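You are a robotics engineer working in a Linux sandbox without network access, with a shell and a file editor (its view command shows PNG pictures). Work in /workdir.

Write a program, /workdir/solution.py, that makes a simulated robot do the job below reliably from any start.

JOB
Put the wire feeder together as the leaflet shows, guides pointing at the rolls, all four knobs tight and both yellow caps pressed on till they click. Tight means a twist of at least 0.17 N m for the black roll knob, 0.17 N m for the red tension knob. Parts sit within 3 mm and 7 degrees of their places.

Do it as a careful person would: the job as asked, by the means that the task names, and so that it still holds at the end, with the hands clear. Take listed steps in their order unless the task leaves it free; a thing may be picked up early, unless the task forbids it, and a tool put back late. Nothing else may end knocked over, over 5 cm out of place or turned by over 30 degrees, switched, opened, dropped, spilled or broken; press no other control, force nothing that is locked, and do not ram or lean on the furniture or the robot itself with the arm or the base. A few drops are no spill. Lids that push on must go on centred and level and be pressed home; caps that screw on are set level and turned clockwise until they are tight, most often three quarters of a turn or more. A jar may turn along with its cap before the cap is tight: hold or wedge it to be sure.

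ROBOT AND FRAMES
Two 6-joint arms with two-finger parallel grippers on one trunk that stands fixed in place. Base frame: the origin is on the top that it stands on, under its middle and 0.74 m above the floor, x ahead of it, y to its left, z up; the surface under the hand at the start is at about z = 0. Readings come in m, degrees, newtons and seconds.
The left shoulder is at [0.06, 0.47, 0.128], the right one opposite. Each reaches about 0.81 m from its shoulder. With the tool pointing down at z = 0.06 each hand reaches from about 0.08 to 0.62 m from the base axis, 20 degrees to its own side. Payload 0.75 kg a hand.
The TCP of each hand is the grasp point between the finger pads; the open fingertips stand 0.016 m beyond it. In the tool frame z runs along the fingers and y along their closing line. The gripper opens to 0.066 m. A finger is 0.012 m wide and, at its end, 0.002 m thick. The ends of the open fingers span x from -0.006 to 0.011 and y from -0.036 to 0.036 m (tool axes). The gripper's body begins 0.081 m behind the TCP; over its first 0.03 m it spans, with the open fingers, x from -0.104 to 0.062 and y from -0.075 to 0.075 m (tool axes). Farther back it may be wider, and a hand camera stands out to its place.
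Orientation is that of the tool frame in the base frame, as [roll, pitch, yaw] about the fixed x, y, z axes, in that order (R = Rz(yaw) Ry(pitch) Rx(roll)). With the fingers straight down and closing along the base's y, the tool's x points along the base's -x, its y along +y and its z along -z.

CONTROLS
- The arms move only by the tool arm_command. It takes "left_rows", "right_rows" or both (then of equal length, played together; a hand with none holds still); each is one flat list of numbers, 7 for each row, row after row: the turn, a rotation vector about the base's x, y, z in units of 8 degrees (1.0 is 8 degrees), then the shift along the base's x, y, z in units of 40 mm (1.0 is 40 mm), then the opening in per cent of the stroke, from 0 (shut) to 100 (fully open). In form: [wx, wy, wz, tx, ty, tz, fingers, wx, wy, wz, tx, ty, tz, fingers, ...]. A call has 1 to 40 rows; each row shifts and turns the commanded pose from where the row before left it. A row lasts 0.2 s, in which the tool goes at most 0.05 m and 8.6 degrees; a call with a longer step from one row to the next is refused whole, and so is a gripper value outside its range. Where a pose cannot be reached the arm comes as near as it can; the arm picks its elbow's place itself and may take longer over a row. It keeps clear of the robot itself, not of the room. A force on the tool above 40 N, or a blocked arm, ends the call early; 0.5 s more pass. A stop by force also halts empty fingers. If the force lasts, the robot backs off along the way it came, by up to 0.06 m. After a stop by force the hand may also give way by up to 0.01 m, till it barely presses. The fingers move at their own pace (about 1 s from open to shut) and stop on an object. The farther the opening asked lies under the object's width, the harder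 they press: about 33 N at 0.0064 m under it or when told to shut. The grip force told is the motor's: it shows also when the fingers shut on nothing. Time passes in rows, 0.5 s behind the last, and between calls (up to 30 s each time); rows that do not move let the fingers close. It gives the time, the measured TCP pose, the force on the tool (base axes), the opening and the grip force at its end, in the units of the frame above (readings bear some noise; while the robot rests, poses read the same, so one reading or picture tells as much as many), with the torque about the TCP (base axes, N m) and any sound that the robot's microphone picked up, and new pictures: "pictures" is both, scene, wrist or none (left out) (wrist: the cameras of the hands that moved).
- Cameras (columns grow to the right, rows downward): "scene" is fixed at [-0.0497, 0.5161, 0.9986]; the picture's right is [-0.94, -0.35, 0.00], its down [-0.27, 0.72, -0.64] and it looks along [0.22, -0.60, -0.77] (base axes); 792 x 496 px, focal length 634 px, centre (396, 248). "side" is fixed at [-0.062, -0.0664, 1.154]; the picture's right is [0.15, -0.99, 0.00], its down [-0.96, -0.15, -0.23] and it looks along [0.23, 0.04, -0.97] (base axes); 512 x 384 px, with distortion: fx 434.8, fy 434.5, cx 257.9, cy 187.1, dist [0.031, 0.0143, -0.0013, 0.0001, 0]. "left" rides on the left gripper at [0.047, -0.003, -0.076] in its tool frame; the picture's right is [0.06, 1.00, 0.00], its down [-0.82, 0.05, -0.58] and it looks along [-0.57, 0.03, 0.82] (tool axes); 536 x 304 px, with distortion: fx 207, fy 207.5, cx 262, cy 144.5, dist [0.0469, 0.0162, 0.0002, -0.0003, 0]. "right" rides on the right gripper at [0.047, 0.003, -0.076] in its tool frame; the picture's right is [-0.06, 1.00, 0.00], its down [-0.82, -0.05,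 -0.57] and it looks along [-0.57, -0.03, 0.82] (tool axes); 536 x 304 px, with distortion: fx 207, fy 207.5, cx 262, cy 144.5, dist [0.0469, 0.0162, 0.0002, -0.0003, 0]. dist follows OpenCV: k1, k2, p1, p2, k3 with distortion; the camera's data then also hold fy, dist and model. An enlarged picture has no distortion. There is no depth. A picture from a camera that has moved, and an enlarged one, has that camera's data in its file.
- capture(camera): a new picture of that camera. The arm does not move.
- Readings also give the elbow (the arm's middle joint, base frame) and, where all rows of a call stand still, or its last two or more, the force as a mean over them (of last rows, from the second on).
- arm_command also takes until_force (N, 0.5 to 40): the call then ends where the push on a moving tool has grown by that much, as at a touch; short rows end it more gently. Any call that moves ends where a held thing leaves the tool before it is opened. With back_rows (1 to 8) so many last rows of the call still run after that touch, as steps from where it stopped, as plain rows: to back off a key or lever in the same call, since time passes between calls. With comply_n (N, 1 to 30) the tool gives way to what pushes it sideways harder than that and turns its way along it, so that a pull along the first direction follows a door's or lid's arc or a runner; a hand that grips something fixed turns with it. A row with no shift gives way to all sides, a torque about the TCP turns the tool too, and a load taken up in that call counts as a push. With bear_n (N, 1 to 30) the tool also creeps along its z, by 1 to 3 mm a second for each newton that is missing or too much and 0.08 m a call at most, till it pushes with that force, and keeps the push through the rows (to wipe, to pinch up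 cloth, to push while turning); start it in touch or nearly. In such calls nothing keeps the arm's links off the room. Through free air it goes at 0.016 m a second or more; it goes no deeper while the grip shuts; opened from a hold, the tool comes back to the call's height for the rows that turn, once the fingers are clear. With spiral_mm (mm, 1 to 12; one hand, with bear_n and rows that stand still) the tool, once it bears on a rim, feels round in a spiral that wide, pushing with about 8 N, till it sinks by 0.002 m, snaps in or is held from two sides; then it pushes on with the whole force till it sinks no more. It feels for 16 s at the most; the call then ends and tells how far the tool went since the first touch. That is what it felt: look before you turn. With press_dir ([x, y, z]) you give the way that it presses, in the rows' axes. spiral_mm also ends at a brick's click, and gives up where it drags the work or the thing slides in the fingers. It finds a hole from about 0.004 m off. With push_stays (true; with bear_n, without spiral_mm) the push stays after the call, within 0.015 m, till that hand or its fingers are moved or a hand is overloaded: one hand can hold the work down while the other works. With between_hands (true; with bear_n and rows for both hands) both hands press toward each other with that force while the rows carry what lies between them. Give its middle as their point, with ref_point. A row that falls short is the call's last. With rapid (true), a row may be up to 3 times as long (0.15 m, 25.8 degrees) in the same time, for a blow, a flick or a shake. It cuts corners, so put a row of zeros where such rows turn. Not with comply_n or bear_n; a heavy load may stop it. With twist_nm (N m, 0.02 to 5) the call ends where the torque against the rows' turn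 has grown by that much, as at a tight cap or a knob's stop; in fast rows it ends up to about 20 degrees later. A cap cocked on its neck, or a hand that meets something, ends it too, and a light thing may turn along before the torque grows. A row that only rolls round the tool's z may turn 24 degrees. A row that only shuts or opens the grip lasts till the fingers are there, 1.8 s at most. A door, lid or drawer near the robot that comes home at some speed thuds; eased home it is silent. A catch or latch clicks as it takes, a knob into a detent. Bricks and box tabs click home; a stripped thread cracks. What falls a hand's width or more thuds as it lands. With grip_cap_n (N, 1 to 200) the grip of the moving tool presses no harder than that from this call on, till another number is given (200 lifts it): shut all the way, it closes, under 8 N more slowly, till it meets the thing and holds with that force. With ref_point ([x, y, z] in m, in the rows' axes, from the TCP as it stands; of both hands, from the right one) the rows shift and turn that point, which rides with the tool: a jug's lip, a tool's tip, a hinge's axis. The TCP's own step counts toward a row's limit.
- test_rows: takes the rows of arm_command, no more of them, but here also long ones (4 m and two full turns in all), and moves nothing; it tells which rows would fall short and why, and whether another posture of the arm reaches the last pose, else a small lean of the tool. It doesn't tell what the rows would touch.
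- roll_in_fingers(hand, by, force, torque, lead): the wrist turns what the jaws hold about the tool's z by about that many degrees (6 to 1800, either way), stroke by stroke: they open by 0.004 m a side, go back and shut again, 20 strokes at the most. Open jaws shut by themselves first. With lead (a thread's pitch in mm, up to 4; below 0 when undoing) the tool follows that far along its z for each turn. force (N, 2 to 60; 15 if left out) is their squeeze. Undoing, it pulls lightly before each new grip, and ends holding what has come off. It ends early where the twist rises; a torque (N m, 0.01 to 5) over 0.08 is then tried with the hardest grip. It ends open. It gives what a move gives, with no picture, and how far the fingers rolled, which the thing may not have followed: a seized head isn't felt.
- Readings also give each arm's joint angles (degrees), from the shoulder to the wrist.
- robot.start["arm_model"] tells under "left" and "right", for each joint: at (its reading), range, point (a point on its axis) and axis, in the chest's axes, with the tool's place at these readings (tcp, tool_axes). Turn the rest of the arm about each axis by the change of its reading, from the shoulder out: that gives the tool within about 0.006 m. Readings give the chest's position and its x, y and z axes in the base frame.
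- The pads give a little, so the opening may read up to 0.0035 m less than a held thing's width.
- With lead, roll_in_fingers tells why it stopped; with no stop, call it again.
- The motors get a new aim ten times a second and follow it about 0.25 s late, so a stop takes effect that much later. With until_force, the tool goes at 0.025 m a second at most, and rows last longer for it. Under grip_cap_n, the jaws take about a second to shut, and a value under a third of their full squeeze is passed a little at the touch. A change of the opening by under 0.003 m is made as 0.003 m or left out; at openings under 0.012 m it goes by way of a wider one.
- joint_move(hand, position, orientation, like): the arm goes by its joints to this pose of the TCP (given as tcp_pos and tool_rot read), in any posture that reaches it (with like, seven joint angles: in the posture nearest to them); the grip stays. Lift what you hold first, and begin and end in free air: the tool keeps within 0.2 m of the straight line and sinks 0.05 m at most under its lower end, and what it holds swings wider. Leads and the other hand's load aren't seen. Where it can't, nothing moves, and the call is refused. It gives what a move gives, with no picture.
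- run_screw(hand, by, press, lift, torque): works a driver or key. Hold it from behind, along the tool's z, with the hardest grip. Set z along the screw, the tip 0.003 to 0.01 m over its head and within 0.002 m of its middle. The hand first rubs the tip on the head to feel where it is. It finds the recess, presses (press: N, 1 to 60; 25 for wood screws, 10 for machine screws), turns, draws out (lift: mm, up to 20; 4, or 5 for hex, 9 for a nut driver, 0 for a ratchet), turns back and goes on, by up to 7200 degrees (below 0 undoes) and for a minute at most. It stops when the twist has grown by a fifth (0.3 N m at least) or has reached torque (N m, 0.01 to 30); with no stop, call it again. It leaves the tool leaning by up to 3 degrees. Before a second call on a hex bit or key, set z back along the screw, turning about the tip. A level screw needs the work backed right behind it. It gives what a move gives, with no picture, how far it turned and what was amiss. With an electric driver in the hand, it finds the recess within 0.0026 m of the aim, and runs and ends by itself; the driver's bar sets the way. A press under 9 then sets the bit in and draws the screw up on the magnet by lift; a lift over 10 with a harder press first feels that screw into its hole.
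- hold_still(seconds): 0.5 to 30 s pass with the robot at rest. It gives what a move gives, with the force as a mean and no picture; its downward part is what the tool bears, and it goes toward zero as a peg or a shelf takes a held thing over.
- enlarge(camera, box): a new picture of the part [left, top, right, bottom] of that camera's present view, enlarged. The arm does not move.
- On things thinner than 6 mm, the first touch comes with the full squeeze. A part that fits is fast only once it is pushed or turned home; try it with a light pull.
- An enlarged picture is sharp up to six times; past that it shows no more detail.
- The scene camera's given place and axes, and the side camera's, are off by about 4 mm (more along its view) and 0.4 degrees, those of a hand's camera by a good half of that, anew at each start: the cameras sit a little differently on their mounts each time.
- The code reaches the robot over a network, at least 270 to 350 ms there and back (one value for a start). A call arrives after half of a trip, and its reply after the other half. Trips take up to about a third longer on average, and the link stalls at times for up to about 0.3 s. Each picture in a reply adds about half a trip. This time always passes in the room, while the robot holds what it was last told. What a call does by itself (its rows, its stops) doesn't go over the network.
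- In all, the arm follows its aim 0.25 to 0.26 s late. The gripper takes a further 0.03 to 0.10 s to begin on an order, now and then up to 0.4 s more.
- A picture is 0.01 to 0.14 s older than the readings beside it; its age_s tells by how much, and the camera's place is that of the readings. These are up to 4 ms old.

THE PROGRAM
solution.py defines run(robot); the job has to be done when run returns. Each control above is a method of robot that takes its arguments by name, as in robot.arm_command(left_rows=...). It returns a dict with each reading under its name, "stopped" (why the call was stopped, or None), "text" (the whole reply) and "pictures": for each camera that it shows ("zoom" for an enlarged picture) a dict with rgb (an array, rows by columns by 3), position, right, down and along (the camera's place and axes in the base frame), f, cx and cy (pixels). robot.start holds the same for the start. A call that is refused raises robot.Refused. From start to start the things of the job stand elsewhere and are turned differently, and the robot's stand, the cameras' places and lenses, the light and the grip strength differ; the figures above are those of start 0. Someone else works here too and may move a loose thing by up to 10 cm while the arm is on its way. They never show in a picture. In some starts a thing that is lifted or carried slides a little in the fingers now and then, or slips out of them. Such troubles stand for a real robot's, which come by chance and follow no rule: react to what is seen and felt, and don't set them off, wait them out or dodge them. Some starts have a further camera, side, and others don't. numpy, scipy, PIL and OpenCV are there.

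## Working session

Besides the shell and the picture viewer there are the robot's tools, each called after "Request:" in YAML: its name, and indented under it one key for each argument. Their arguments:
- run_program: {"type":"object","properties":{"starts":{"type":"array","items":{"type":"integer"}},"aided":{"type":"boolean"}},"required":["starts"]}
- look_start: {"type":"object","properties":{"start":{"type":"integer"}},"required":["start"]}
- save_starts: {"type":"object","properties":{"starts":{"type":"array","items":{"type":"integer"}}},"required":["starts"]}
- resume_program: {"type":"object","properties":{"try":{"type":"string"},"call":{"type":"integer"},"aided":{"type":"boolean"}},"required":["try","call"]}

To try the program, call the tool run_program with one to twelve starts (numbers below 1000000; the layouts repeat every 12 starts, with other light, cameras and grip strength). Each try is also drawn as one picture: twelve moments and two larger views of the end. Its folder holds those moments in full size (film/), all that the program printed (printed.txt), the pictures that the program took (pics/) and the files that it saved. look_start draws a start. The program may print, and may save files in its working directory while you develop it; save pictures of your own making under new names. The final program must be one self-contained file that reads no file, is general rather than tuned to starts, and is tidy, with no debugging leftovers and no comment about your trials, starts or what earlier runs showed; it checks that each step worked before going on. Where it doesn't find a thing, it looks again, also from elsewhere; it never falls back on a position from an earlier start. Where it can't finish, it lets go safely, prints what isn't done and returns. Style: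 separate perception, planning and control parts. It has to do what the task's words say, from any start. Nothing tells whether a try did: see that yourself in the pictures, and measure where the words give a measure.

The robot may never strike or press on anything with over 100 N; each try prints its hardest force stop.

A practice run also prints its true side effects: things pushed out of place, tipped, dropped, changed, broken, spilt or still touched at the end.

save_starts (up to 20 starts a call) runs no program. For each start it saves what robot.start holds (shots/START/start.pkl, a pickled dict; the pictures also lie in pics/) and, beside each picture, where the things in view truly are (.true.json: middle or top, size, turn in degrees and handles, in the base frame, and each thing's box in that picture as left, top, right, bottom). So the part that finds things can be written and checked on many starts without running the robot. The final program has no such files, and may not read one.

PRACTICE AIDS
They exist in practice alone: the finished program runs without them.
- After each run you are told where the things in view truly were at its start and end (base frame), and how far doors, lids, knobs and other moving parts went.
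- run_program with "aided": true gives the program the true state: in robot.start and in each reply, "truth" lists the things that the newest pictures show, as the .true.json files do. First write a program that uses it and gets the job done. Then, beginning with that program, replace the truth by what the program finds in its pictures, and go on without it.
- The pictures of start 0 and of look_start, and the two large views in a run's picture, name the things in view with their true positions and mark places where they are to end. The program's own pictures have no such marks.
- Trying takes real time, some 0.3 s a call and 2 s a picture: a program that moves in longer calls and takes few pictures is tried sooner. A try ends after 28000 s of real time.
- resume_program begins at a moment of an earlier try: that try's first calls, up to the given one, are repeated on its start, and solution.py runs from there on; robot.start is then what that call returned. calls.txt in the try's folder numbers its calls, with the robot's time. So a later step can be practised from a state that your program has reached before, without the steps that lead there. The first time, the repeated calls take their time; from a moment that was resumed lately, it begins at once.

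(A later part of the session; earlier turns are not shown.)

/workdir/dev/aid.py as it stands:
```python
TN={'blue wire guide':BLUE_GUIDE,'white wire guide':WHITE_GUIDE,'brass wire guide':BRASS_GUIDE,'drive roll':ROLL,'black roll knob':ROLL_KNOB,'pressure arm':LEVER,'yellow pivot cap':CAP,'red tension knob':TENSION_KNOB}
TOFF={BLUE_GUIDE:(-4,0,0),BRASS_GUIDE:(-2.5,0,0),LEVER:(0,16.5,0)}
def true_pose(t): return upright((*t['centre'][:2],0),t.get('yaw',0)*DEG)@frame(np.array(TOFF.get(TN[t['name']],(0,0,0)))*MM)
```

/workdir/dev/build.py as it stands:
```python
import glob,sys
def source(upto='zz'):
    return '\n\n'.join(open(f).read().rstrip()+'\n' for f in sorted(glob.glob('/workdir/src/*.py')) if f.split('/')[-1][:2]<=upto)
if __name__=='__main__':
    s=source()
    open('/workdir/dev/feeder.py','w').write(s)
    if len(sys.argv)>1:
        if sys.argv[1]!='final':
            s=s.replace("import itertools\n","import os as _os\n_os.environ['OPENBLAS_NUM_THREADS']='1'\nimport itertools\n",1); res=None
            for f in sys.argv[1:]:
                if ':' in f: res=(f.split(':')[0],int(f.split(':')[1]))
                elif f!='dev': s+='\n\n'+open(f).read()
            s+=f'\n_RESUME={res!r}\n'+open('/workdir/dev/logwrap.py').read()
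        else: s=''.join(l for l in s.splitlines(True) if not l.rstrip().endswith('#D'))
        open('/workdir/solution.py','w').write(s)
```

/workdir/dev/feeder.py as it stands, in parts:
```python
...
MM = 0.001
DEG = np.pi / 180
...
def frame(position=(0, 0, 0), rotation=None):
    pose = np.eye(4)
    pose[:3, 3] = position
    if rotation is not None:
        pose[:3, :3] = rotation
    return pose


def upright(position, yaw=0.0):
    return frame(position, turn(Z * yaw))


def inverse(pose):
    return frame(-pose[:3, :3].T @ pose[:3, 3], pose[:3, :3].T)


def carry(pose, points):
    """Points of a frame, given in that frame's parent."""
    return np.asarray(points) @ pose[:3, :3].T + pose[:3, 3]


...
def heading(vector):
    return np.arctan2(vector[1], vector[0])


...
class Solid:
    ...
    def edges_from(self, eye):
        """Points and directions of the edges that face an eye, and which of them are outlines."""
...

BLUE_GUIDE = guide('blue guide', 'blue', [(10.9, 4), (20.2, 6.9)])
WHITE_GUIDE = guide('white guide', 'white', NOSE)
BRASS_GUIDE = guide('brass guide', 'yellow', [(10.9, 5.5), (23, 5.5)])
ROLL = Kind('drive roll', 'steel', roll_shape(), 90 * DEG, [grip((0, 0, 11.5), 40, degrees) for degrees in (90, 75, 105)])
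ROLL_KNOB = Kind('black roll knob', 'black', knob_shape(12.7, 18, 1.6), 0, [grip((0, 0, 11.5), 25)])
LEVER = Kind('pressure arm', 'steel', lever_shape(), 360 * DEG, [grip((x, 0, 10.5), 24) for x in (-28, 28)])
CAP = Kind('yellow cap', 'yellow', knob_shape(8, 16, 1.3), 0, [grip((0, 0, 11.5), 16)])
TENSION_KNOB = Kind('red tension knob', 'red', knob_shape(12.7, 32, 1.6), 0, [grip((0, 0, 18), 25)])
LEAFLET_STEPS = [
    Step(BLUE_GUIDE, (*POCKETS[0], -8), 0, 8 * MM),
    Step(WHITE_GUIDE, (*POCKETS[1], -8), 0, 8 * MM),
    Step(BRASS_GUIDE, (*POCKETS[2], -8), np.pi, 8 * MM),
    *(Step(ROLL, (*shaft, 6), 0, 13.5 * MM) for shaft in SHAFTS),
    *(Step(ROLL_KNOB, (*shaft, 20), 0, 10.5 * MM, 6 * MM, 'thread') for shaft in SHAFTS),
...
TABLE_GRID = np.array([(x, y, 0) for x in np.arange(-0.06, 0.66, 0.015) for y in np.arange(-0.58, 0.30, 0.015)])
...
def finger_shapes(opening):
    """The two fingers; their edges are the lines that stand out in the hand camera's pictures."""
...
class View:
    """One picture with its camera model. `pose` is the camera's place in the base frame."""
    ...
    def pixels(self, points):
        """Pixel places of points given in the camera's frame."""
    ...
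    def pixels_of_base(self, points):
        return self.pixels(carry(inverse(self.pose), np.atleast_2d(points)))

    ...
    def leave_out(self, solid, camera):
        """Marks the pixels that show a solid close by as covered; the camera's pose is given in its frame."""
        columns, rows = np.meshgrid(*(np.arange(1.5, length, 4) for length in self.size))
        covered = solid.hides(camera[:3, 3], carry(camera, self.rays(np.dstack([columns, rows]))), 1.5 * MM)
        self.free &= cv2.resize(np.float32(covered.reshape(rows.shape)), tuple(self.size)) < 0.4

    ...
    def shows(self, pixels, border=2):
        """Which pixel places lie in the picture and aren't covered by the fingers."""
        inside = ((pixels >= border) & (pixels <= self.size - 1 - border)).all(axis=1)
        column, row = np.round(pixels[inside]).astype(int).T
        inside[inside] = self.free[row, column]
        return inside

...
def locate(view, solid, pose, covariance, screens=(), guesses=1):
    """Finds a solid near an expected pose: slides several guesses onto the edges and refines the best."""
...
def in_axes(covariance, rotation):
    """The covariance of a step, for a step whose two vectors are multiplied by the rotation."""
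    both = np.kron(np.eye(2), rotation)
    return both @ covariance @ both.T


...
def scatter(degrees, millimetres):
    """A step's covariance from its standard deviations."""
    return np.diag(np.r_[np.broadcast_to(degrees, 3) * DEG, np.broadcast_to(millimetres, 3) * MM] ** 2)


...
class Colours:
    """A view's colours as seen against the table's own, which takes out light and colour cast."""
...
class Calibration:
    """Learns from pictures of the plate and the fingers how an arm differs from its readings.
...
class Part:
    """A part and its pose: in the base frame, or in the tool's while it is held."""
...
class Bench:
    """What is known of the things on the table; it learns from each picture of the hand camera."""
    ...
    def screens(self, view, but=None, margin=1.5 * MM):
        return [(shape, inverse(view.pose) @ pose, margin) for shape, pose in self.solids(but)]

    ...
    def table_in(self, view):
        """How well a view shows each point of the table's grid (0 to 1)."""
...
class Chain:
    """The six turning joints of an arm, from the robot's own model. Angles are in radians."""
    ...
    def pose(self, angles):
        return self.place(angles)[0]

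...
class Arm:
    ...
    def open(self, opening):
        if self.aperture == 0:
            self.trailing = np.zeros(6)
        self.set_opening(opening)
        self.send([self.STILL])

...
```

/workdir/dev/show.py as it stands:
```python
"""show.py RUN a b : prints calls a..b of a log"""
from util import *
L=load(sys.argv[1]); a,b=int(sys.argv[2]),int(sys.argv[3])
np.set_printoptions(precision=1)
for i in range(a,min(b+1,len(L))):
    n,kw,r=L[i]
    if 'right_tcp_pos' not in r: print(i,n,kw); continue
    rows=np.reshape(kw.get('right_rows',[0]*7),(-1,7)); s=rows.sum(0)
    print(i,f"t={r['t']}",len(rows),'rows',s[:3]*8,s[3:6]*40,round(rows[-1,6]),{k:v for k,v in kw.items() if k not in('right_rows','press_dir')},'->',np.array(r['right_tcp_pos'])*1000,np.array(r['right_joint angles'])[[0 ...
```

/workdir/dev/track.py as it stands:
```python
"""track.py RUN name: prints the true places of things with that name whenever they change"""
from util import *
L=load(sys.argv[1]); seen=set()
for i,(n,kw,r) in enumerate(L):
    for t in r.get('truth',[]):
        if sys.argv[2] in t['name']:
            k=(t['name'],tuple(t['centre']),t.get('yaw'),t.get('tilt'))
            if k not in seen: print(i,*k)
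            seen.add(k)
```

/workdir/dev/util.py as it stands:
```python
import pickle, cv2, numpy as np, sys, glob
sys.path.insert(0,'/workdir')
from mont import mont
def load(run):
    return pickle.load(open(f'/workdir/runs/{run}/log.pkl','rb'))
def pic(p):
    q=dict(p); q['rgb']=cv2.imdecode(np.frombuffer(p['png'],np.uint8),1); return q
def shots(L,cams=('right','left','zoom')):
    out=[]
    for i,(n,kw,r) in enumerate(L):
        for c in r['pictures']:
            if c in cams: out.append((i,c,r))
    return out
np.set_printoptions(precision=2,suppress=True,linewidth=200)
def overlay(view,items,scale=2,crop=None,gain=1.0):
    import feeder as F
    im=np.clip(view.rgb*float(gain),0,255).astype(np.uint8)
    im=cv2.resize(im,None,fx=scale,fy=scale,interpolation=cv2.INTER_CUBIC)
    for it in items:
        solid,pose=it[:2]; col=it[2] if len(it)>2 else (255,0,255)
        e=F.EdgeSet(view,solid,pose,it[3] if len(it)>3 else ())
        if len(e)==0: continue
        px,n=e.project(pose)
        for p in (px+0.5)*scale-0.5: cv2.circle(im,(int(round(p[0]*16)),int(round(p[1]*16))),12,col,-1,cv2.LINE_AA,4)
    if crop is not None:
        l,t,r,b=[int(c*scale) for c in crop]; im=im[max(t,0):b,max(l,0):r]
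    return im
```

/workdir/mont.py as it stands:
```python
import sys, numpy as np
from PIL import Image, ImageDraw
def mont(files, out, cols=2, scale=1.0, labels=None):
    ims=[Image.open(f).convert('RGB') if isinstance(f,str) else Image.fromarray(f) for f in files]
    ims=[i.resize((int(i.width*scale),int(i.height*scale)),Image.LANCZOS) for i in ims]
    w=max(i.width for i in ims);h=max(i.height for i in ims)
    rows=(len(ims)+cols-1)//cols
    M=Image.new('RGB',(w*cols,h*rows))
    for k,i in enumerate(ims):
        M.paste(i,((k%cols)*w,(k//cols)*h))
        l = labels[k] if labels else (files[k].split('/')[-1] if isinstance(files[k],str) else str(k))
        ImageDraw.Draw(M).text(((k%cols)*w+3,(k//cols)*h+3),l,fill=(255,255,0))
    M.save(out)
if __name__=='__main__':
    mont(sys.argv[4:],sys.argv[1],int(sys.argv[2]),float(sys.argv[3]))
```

View /workdir/tmp/a.png

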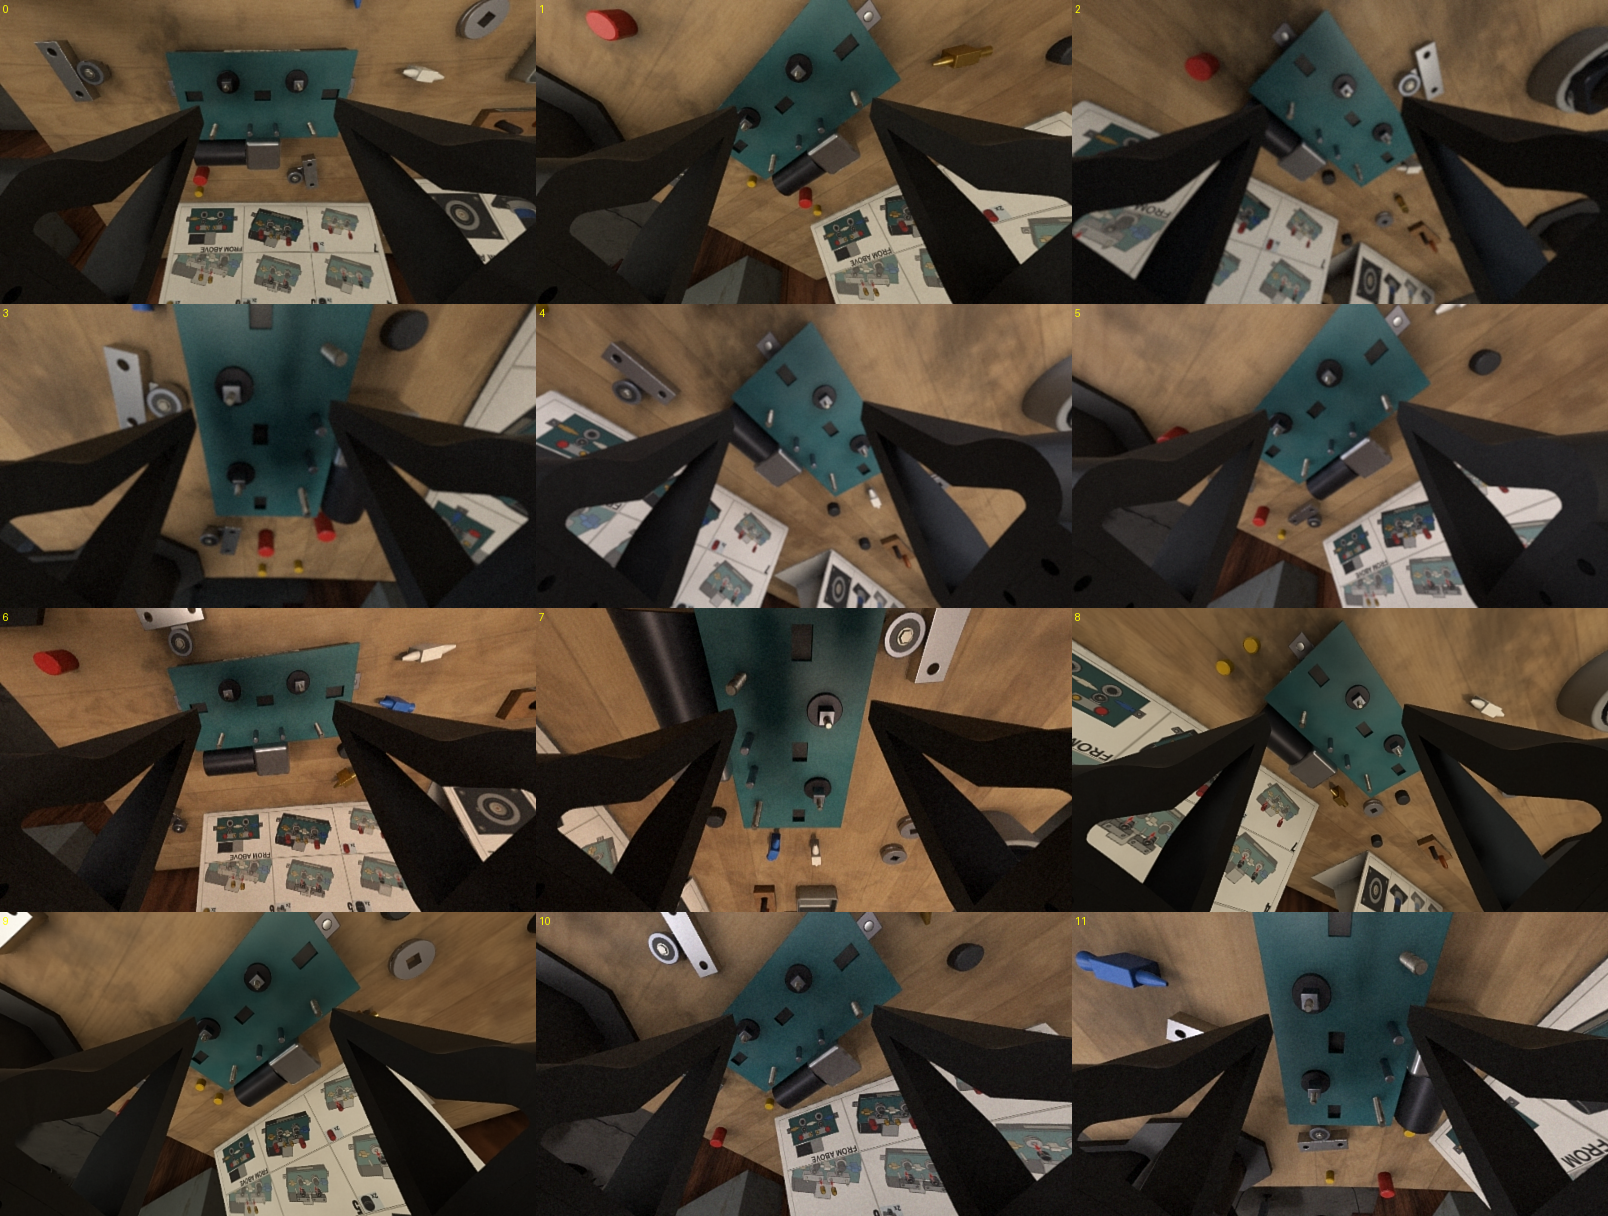

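```bash
cd /workdir/dev; cat > jumps.py <<'E'
from util import *
for run in sorted(glob.glob(f'/workdir/runs/{sys.argv[1]}*')):
    L=load(run.split('/')[-1]); known={}; tcp=None; near=[]
    for i,(n,kw,r) in enumerate(L):
        if 'right_tcp_pos' in r: tcp=np.array(r['right_tcp_pos']); near.append(tcp)
        for t in r.get('truth',[]):
            c=np.array(t['centre']); K=known.setdefault(t['name'],[])
            if any(np.linalg.norm(c-k)<.004 for k in K): continue
            n0=2 if any(w in t['name'] for w in('roll','knob','arm','pivot','leaflet')) else 1
            if len(K)>=n0 and min(np.linalg.norm(c-p) for p in near[-2:])>.06: print(run[-11:],i,r.get('t'),t['name'],c*1000,t.get('tilt'),'tcp',tcp*1000,[k*1000 for k in K[:2]])
            K.append(c)
E
python3 jumps.py '01[12]' | cut -c1-200 | head -40; for d in ../runs/01[12]*; do grep "held 0" $d/out.txt | python3 -c "
import sys,re
o=[]
for l in sys.stdin:
    v=[float(x) for x in re.findall(r'-?\d+\.?\d*',l)]
    if max(map(abs,v[2:5]))>5 or max(map(abs,v[5:]))>3: o.append(v)
print('$d'[-11:],o[:5])"; done
```

```text
012_start11 121 247.8 black roll knob [248. -83.  44.] 180 tcp [ 246.7 -125.6   87. ] [array([ 424., -144.,    9.]), array([311., 112.,   9.])]
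/012_start6 147 312.3 white wire guide [337. -22.   7.] 90 tcp [330.2  18.9  69.3] [array([302., -39.,  15.]), array([315., -13.,   7.])]
/012_start6 147 312.3 black roll knob [279.  28.   9.] 180 tcp [330.2  18.9  69.3] [array([326.,  22.,   9.]), array([394., 118.,   9.])]
/012_start6 244 514.5 pressure arm [  61. -224.   12.] 0 tcp [  12.1 -303.5   66.8] [array([ 125., -235.,   12.]), array([  23., -323.,   12.])]
/012_start8 447 936.4 leaflet [ 567. -185.  133.] 0 tcp [ 429.6 -126.9  192.5] [array([559., 340., 133.]), array([ 569., -175.,  133.])]
/012_start8 459 977.8 leaflet [ 563. -194.  133.] 0 tcp [ 428.7 -126.1  190. ] [array([559., 340., 133.]), array([ 569., -175.,  133.])]
/012_start8 516 1136.4 leaflet [ 571. -198.  133.] 0 tcp [ 428.  -126.   190.2] [array([559., 340., 133.]), array([ 569., -175.,  133.])]
/012_start8 630 1379.1 red tension knob [419. -10.  16.] 105 tcp [321.7 -89.   94.6] [array([ 279., -379.,   16.]), array([ 362., -336.,   16.])]
/012_start8 631 1380.6 red tension knob [411. -11.  12.] 87 tcp [316.1 -93.8  84.9] [array([ 279., -379.,   16.]), array([ 362., -336.,   16.])]
/011_start0 [[0.44, 201.0, 0.2, -3.6, -0.4, -0.6, -0.2, 4.4], [0.51, 143.0, -0.2, 0.1, 0.0, -1.4, -0.0, -9.5]]
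/011_start1 []
/011_start2 [[0.76, 182.0, -0.3, -1.1, 0.1, 0.6, 0.1, 6.5], [0.55, 198.0, 0.5, 8.9, -0.4, 0.1, -0.3, -4.2]]
012_start10 [[0.66, 182.0, 0.2, -0.6, 0.2, 1.0, -0.1, -3.1], [0.42, 145.0, -0.3, -5.7, 0.0, -1.3, -0.1, -1.2], [0.66, 119.0, 0.1, 1.3, -0.0, -1.4, -0.1, -4.2]]
012_start11 [[0.66, 176.0, 0.2, -7.0, 0.6, -1.8, -0.0, 0.4]]
/012_start3 []
/012_start4 []
/012_start5 []
/012_start6 []
/012_start7 []
/012_start8 []
/012_start9 [[0.63, 182.0, 0.0, -6.3, 1.0, -1.3, 0.0, -0.1]]
```

```bash
cd /workdir/dev; python3 track.py 012_start6 "pressure" | head -12; python3 show.py 012_start6 240 246 | cut -c1-200; python3 track.py 012_start8 leaflet; python3 show.py 012_start8 443 449 | cut -c1-200; grep -c TIGHT ../runs/012_*/out.txt
```

```text
0 pressure arm (0.125, -0.235, 0.012) 173.0 0
0 pressure arm (0.023, -0.323, 0.012) -37.0 0
244 pressure arm (0.061, -0.224, 0.012) 173.0 0
263 pressure arm (0.022, -0.324, 0.012) -36.0 0
264 pressure arm (0.022, -0.322, 0.054) -36.0 0
265 pressure arm (0.297, -0.124, 0.111) -90.0 0
267 pressure arm (0.298, -0.123, 0.095) -90.0 0
268 pressure arm (0.299, -0.124, 0.084) -90.0 0
269 pressure arm (0.3, -0.125, 0.047) -90.0 0
280 pressure arm (0.061, -0.223, 0.054) 173.0 0
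281 pressure arm (0.295, -0.213, 0.112) -90.0 2
283 pressure arm (0.298, -0.216, 0.095) -90.0 0
240 t=505.1 1 rows [0. 0. 0.] [0. 0. 0.] 51 {} -> [ 247.9 -219.6   77.9] [ 51.4  -0.3 120.5   3.1  61.  -46.9] F [ 2.5  2.1 -1.2] T [0.08, -0.15, 0.02] w 33.6  
241 t=507.1 6 rows [ 1.2 -0.7  3.7] [ 1.3  3.2 55.1] 51 {} -> [ 248.  -218.1  129.6] [ 51.4  -4.8 114.8   3.1  70.6 -49.5] F [ 0.8  0.6 -1.6] T [0.02, 0.04, -0.03] w 33.6  
242 t=508.6 1 rows [0. 0. 0.] [0. 0. 0.] 100 {} -> [ 248.1 -217.9  130. ] [ 51.4  -4.8 114.8   3.1  70.6 -50.1] F [ 0.6  1.7 -2. ] T [0.11, -0.08, -0.01] w 66.1  
243 capture {'camera': 'right'}
244 t=514.5 20 rows [ -10.6   -0.4 -139.9] [-238.9  -87.5  -72.2] 73 {} -> [  12.1 -303.5   66.8] [102.9 -24.5 146.6   3.1  60.9 141.3] F [0.1 2.9 0.7] T [-0.13, -0.04, 0.04] w 47.9  
245 capture {'camera': 'right'}
246 t=516.9 3 rows [ 1.7  0.5 -0.1] [-0.7  0.7 -4.7] 73 {} -> [  11.3 -302.8   62.3] [102.9 -24.7 147.8   3.4  58.6 141.2] F [-0.3  2.8  0.7] T [-0.12, -0.06, 0.01] w 47.9  
0 leaflet (0.559, 0.34, 0.133) -90.0 0
190 leaflet (0.569, -0.175, 0.133) -83.0 0
408 leaflet (0.569, -0.176, 0.133) -83.0 0
447 leaflet (0.567, -0.185, 0.133) -81.0 0
453 leaflet (0.566, -0.187, 0.133) -81.0 0
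459 leaflet (0.563, -0.194, 0.133) -80.0 0
516 leaflet (0.571, -0.198, 0.133) -81.0 0
443 t=929.1 19 rows [ 41.4 -48.9 -55.9] [  45.1  221.6 -178.1] 53 {} -> [469.9  97.   63.9] [ 64.1  60.8  35.9 -47.3  55.3  64.6] F [1.2 3.8 1.6] T [-0.05, 0.08, -0.12] w 34.9  
444 capture {'camera': 'right'}
445 t=933.0 11 rows [-22.6  44.4  19.9] [-142.  -139.8  138.5] 100 {} -> [329.6 -40.7 193.5] [60.1 31.3 51.3 -5.8 96.8 16.5] F [ 0.1  0.4 -3.5] T [0.08, -0.11, -0.02] w 65.9  
446 capture {'camera': 'right'}
447 t=936.4 8 rows [-4.3  2.5 45.7] [ 98.6 -82.3  -4.1] 100 {} -> [ 429.6 -126.9  192.5] [ 44.1  30.9  52.1  -3.1  96.6 -44.7] F [-1.9 -1.9 -3.1] T [0.08, -0.13, 0.04] w 65.9  
448 capture {'camera': 'right'}
449 t=949.5 25 rows [ 41.4 -47.1 -58.1] [  53.6  218.5 -133.4] 53 {} -> [480.7  90.4  59.3] [ 63.2  62.7  32.9 -47.   56.9  62.4] F [-4.2 -7.1 -0.1] T [-0.1, 0.09, -0.12] w 34.9  
../runs/012_start10/out.txt:1
../runs/012_start11/out.txt:0
../runs/012_start3/out.txt:0
../runs/012_start4/out.txt:0
../runs/012_start5/out.txt:0
../runs/012_start6/out.txt:0
../runs/012_start7/out.txt:0
../runs/012_start8/out.txt:1
../runs/012_start9/out.txt:0
```

```bash
cd /workdir/dev; ls ../runs/*/views.pkl | wc -l; python3 - <<'E'
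from util import *
import feeder as F, os
for d in sorted(glob.glob('../runs/*/views.pkl')):
    V=pickle.load(open(d,'rb')); run=d.split('/')[2]; L=load(run)
    tl={(tuple(t['centre'][:2]),t['yaw']) for e in L for t in e[2].get('truth',[]) if t['name']=='leaflet'}
    print(run,len(V),[(V[k]['plate'][:2,3]*1000,round(F.heading(V[k]['plate'][:3,0])/F.DEG,1)) for k in (4,-1)],[(F.carry(p,(0,.0955,0))[:2]*1000,round(F.heading(p[:3,0])/F.DEG)) for p in V[-1]['leaflets']],sorted(tl,key=lambda a:a[0][1])[:1])
E
```

```text
9
011_start0 77 [(array([ 267. , -166.6]), np.float64(-89.4)), (array([ 266.8, -166.7]), np.float64(-89.5))] [(array([ 581.3, -152.4]), -93), (array([547.2, 341.9]), -90)] [((0.585, -0.158), -93.0)]
011_start1 47 [(array([ 270.5, -171.1]), np.float64(-90.1)), (array([ 269.6, -171.7]), np.float64(-90.3))] [(array([ 606. , -191.4]), -89), (array([561.3, 339.6]), -90)] [((0.6, -0.187), -89.0)]
011_start2 57 [(array([ 266.8, -167.4]), np.float64(-89.5)), (array([ 265.3, -169.1]), np.float64(-89.9))] [(array([ 599.6, -175.3]), -85), (array([552.1, 336.3]), -91)] [((0.603, -0.179), -86.0)]
012_start10 70 [(array([ 270.1, -167.6]), np.float64(-89.5)), (array([ 270.1, -167.9]), np.float64(-89.8))] [(array([ 620.4, -121.6]), -90), (array([556.4, 359.8]), -88)] [((0.619, -0.125), -90.0)]
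012_start11 74 [(array([ 271.2, -171.9]), np.float64(-89.8)), (array([ 271.5, -171.4]), np.float64(-90.0))] [(array([ 609.5, -209.8]), -89), (array([553.5, 337.5]), -89)] [((0.613, -0.21), -89.0)]
012_start3 68 [(array([ 269.9, -165.2]), np.float64(-89.1)), (array([ 269.2, -165.9]), np.float64(-89.4))] [(array([ 620.9, -140.4]), -91), (array([546., 338.]), -90)] [((0.621, -0.146), -92.0)]
012_start4 64 [(array([ 275.6, -166.5]), np.float64(-89.2)), (array([ 275.4, -167.1]), np.float64(-89.4))] [(array([ 612.8, -191.6]), -87), (array([553.6, 347.6]), -89)] [((0.613, -0.206), -87.0)]
012_start7 69 [(array([ 264.9, -216.4]), np.float64(-89.4)), (array([ 264.2, -216.4]), np.float64(-89.5))] [(array([ 552.8, -223.9]), -102), (array([544.9, 287.1]), -90)] [((0.56, -0.228), -104.0)]
012_start9 67 [(array([ 270.6, -163.6]), np.float64(-88.9)), (array([ 271.3, -164.8]), np.float64(-89.2))] [(array([ 598.6, -196. ]), -85), (array([546.3, 341.9]), -91)] [((0.598, -0.208), -86.0)]
```

```bash
cd /workdir/dev; cat > data.py <<'E'
"""Labelled hand views: for each run, the views without a held part, with the true loose parts in the calibration's frame."""
from util import *
import feeder as F, os
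from feeder import *
exec(open('/workdir/dev/aid.py').read())
def runs(): return [d.split('/')[-2] for d in sorted(glob.glob('/workdir/runs/*/views.pkl'))]
def views(run,held=False):
    V=pickle.load(open(f'/workdir/runs/{run}/views.pkl','rb')); L=load(run); lay=int(run.split('start')[1])%12
    true_plate=upright((.27,-.22 if lay==7 else -.17,.035),-90*DEG)
    for d in V:
        if bool(d['held'])!=held or d['call']>=len(L): continue
        r=L[d['call']][2]; v=View(pic(r['pictures']['right'])); v.leave_out(finger_shapes(d['opening']),d['mount']); v.pose=d['pose']
        T=d['plate']@inverse(true_plate)
        c=Calibration(Chain(L[0][2]),d['mount'],d['plate']); b=Bench(c); b.leaflets=V[-1]['leaflets']; b.fitted=[LEAFLET_STEPS[i] for i in d['fitted']]
        parts=[Part(TN[t['name']],T@true_pose(t)) for t in r['truth'] if t['name'] in TN and t['centre'][2]<.03 and t.get('tilt',0)<20]
        yield d,v,b,parts,r
E
cat > colstat.py <<'E'
from data import *
S={}
def sil(v,shape,pose):
    m=np.zeros(v.rgb.shape[:2],np.uint8)
    for c in shape.corners: cv2.fillConvexPoly(m,cv2.convexHull(np.int32(v.pixels(carry(pose,c))*16)),1,8,4)
    return m
for run in runs():
    for d,v,b,parts,r in views(run):
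        C=Colours(v); T=np.dstack([C.redder,C.bluer,C.lighter]); b.loose=parts
        allm=np.zeros(v.rgb.shape[:2],np.uint8)
        for p in parts:
            P=inverse(v.pose)@p.pose
            if P[2,3]<.05 or np.linalg.norm(P[:3,3])>.4: continue
            f=locate(v,p.kind.shape,P,in_axes(scatter((.2,.2,2),(3,3,.5)),v.pose[:3,:3].T),b.screens(v,p))
            n=len(p.kind.shape.edges_from(inverse(f.pose)[:3,3])[0])
            if f.count<.95*n or f.support<.25: continue
            m=sil(v,p.kind.shape,f.pose); e=cv2.erode(m,np.ones((3,3),np.uint8))>0
            if e.sum()<8: continue
            x=T[e]; S.setdefault(p.kind.name,[]).append((run,x[np.random.choice(len(x),60)]))
        g=TABLE_GRID[(b.table_in(v)>.3)&(TABLE_GRID[:,0]>0)&(TABLE_GRID[:,0]<.55)&(TABLE_GRID[:,1]>-.5)&(TABLE_GRID[:,1]<.13)]
        if len(g)>20:
            c,rw=np.round(v.pixels_of_base(g+5*MM*Z)).astype(int).T; x=T[rw,c]; S.setdefault('table',[]).append((run,x[np.random.choice(len(x),100)]))
    print(run,C.table_tone,flush=True)
pickle.dump(S,open('../tmp/col.pkl','wb'))
E
python3 build.py; time python3 colstat.py
```

```text
011_start0 [ 0.3 -0.4  4.7]
011_start1 [ 0.2 -0.3  4.8]
011_start2 [ 0.3 -0.3  4.5]
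012_start10 [ 0.3 -0.4  4.6]
012_start11 [ 0.3 -0.4  4.4]
012_start3 [ 0.2 -0.4  4.6]
012_start4 [ 0.3 -0.4  4.7]
012_start7 [ 0.2 -0.3  4.7]
012_start9 [ 0.2 -0.3  4.6]
real	1m12.586s
user	0m45.550s
sys	0m0.346s
```

```bash
cd /workdir/dev; cat > colplot.py <<'E'
from util import *
S=pickle.load(open('../tmp/col.pkl','rb'))
col={'table':(150,110,70),'blue guide':(0,80,255),'white guide':(255,255,255),'brass guide':(255,140,0),'drive roll':(0,255,255),'black roll knob':(160,0,200),'pressure arm':(0,200,0),'yellow cap':(255,255,0),'red tension knob':(255,0,0)}
def plot(ix,iy,rx,ry):
    im=np.zeros((600,560,3),np.uint8)
    for v in np.arange(-3,3,.5):
        x=int((v-rx[0])/(rx[1]-rx[0])*560); y=int((ry[1]-v)/(ry[1]-ry[0])*600)
        cv2.line(im,(x,0),(x,600),(50,50,50)); cv2.line(im,(0,y),(560,y),(50,50,50)); cv2.putText(im,f'{v}',(x,595),0,.4,(200,200,200)); cv2.putText(im,f'{v}',(0,y),0,.4,(200,200,200))
    P=[];C=[]
    for k,c in col.items():
        x=np.concatenate([a for _,a in S[k]]); x=x[np.random.choice(len(x),3000)]; P.append(x); C+= [c]*3000
    P=np.concatenate(P); C=np.array(C); o=np.random.permutation(len(P)); P=P[o]; C=C[o]
    im[np.clip((ry[1]-P[:,iy])/(ry[1]-ry[0])*600,0,599).astype(int),np.clip((P[:,ix]-rx[0])/(rx[1]-rx[0])*560,0,559).astype(int)]=C
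    return im
mont([plot(0,1,(-1.2,1.5),(-1.8,1.5)),plot(1,2,(-1.8,1.5),(-2,1.2)),plot(0,2,(-1.2,1.5),(-2,1.2))],'../tmp/a.png',3,labels=['red/blue','blue/light','red/light'])
for k in S:
    x=np.concatenate([a for _,a in S[k]]); print(k,len(S[k]),np.percentile(x,(5,25,50,75,95),axis=0).T.round(2).tolist())
E
python3 colplot.py
```

```text
brass guide 37 [[-0.03, 0.04, 0.07, 0.13, 0.22], [-0.91, -0.64, -0.51, -0.4, -0.24], [-1.08, -0.74, -0.47, -0.25, 0.33]]
pressure arm 25 [[-0.23, -0.2, -0.17, -0.08, 0.01], [-0.03, 0.17, 0.28, 0.32, 0.37], [-0.95, -0.57, -0.29, 0.01, 0.69]]
table 354 [[-0.03, -0.01, 0.0, 0.01, 0.04], [-0.04, -0.02, -0.0, 0.01, 0.04], [-0.47, -0.12, 0.01, 0.1, 0.24]]
red tension knob 68 [[0.53, 0.71, 0.85, 0.96, 1.09], [-0.2, -0.06, 0.11, 0.2, 0.26], [-1.76, -1.43, -1.1, -0.76, -0.3]]
yellow cap 64 [[-0.01, 0.01, 0.03, 0.07, 0.15], [-1.59, -1.25, -1.01, -0.76, -0.5], [-0.73, -0.34, 0.08, 0.27, 0.43]]
black roll knob 99 [[-0.21, -0.18, -0.15, -0.08, 0.03], [-0.0, 0.18, 0.27, 0.3, 0.34], [-1.65, -1.31, -0.96, -0.74, -0.52]]
drive roll 61 [[-0.2, -0.18, -0.17, -0.13, -0.01], [0.07, 0.26, 0.3, 0.31, 0.33], [-1.04, -0.5, -0.06, 0.22, 0.53]]
white guide 31 [[-0.2, -0.18, -0.17, -0.16, -0.1], [0.16, 0.23, 0.25, 0.26, 0.28], [-0.3, 0.11, 0.32, 0.53, 0.74]]
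blue guide 21 [[-0.83, -0.69, -0.58, -0.49, -0.23], [0.54, 0.72, 0.79, 0.85, 0.91], [-1.14, -0.75, -0.49, -0.2, 0.09]]
```

View /workdir/tmp/a.png

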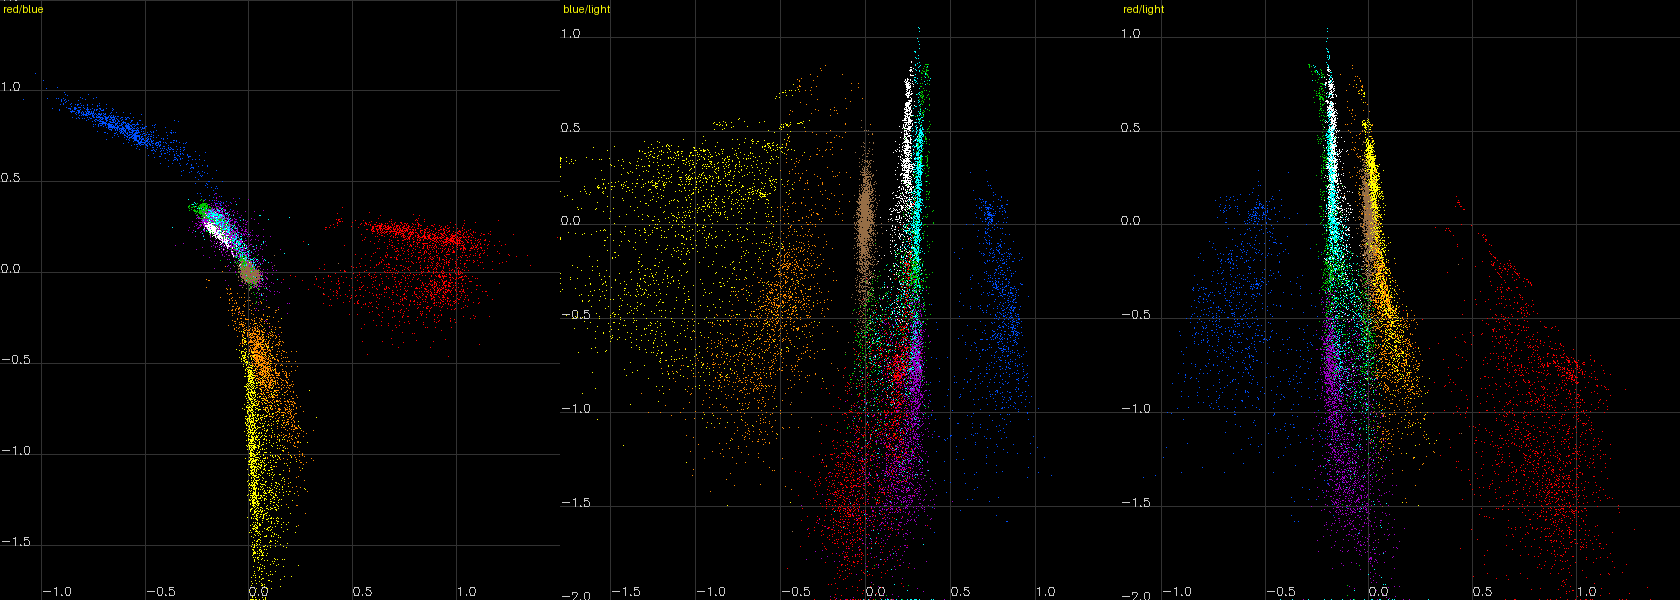

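```bash
cd /workdir/dev; cat > t2.py <<'E'
from data import *
np.set_printoptions(precision=2)
for run in runs():
    T=[];P=[]
    for d,v,b,parts,r in views(run):
        C=Colours(v); T.append(C.table_tone)
        g=carry(d['plate'],np.c_[np.random.uniform((-110,-50),(110,65),(100,2)),np.zeros(100)]*MM); px=v.pixels_of_base(g); c,rw=np.round(px[v.shows(px)]).astype(int).T
        P.append(np.c_[C.redder[rw,c],C.bluer[rw,c],C.lighter[rw,c]])
        if len(T)>40: break
    T=np.array(T); print(run,np.median(T[:5],0),np.percentile(T-np.median(T[:5],0),(0,10,90,100),axis=0).T.round(2).tolist(),'plate',np.percentile(np.concatenate(P[:8]),(25,50,85),axis=0).T.round(2).tolist())
E
python3 t2.py
```

```text
011_start0 [ 0.28 -0.42  4.65] [[-0.04, -0.01, 0.01, 0.01], [-0.01, -0.01, 0.02, 0.07], [-0.17, -0.09, 0.14, 0.19]] plate [[-0.73, -0.69, -0.52], [0.33, 0.34, 0.35], [-0.56, -0.36, -0.12]]
011_start1 [ 0.22 -0.37  4.72] [[-0.03, -0.02, 0.01, 0.02], [-0.01, -0.0, 0.02, 0.06], [-0.28, -0.12, 0.13, 0.2]] plate [[-0.73, -0.69, -0.55], [0.34, 0.35, 0.36], [-0.53, -0.36, -0.14]]
011_start2 [ 0.25 -0.31  4.54] [[-0.02, -0.01, 0.0, 0.01], [-0.01, -0.01, 0.02, 0.04], [-0.3, -0.14, 0.1, 0.16]] plate [[-0.73, -0.69, -0.52], [0.33, 0.34, 0.36], [-0.55, -0.35, -0.12]]
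012_start10 [ 0.32 -0.41  4.62] [[-0.02, -0.01, 0.01, 0.02], [-0.02, -0.01, 0.01, 0.03], [-0.48, -0.28, 0.17, 0.24]] plate [[-0.73, -0.67, -0.48], [0.33, 0.35, 0.37], [-0.67, -0.43, -0.12]]
012_start11 [ 0.28 -0.38  4.48] [[-0.02, -0.01, 0.01, 0.01], [-0.01, -0.01, 0.02, 0.03], [-0.22, -0.07, 0.14, 0.18]] plate [[-0.75, -0.7, -0.53], [0.32, 0.34, 0.37], [-0.58, -0.38, -0.14]]
012_start3 [ 0.25 -0.39  4.53] [[-0.03, -0.02, 0.0, 0.01], [-0.01, -0.01, 0.02, 0.05], [-0.23, -0.15, 0.1, 0.14]] plate [[-0.73, -0.69, -0.53], [0.33, 0.34, 0.36], [-0.55, -0.37, -0.14]]
012_start4 [ 0.29 -0.37  4.71] [[-0.02, -0.02, 0.0, 0.02], [-0.01, -0.0, 0.02, 0.03], [-0.4, -0.13, 0.14, 0.18]] plate [[-0.73, -0.68, -0.5], [0.33, 0.34, 0.36], [-0.57, -0.38, -0.14]]
012_start7 [ 0.23 -0.29  4.55] [[-0.01, -0.01, 0.01, 0.01], [-0.01, -0.01, 0.02, 0.02], [-0.22, -0.07, 0.18, 0.22]] plate [[-0.74, -0.68, -0.55], [0.32, 0.33, 0.36], [-0.57, -0.38, -0.14]]
012_start9 [ 0.24 -0.31  4.61] [[-0.02, -0.01, 0.0, 0.0], [-0.02, -0.01, 0.02, 0.03], [-0.21, -0.15, 0.12, 0.17]] plate [[-0.73, -0.7, -0.56], [0.33, 0.34, 0.36], [-0.48, -0.31, -0.09]]
```

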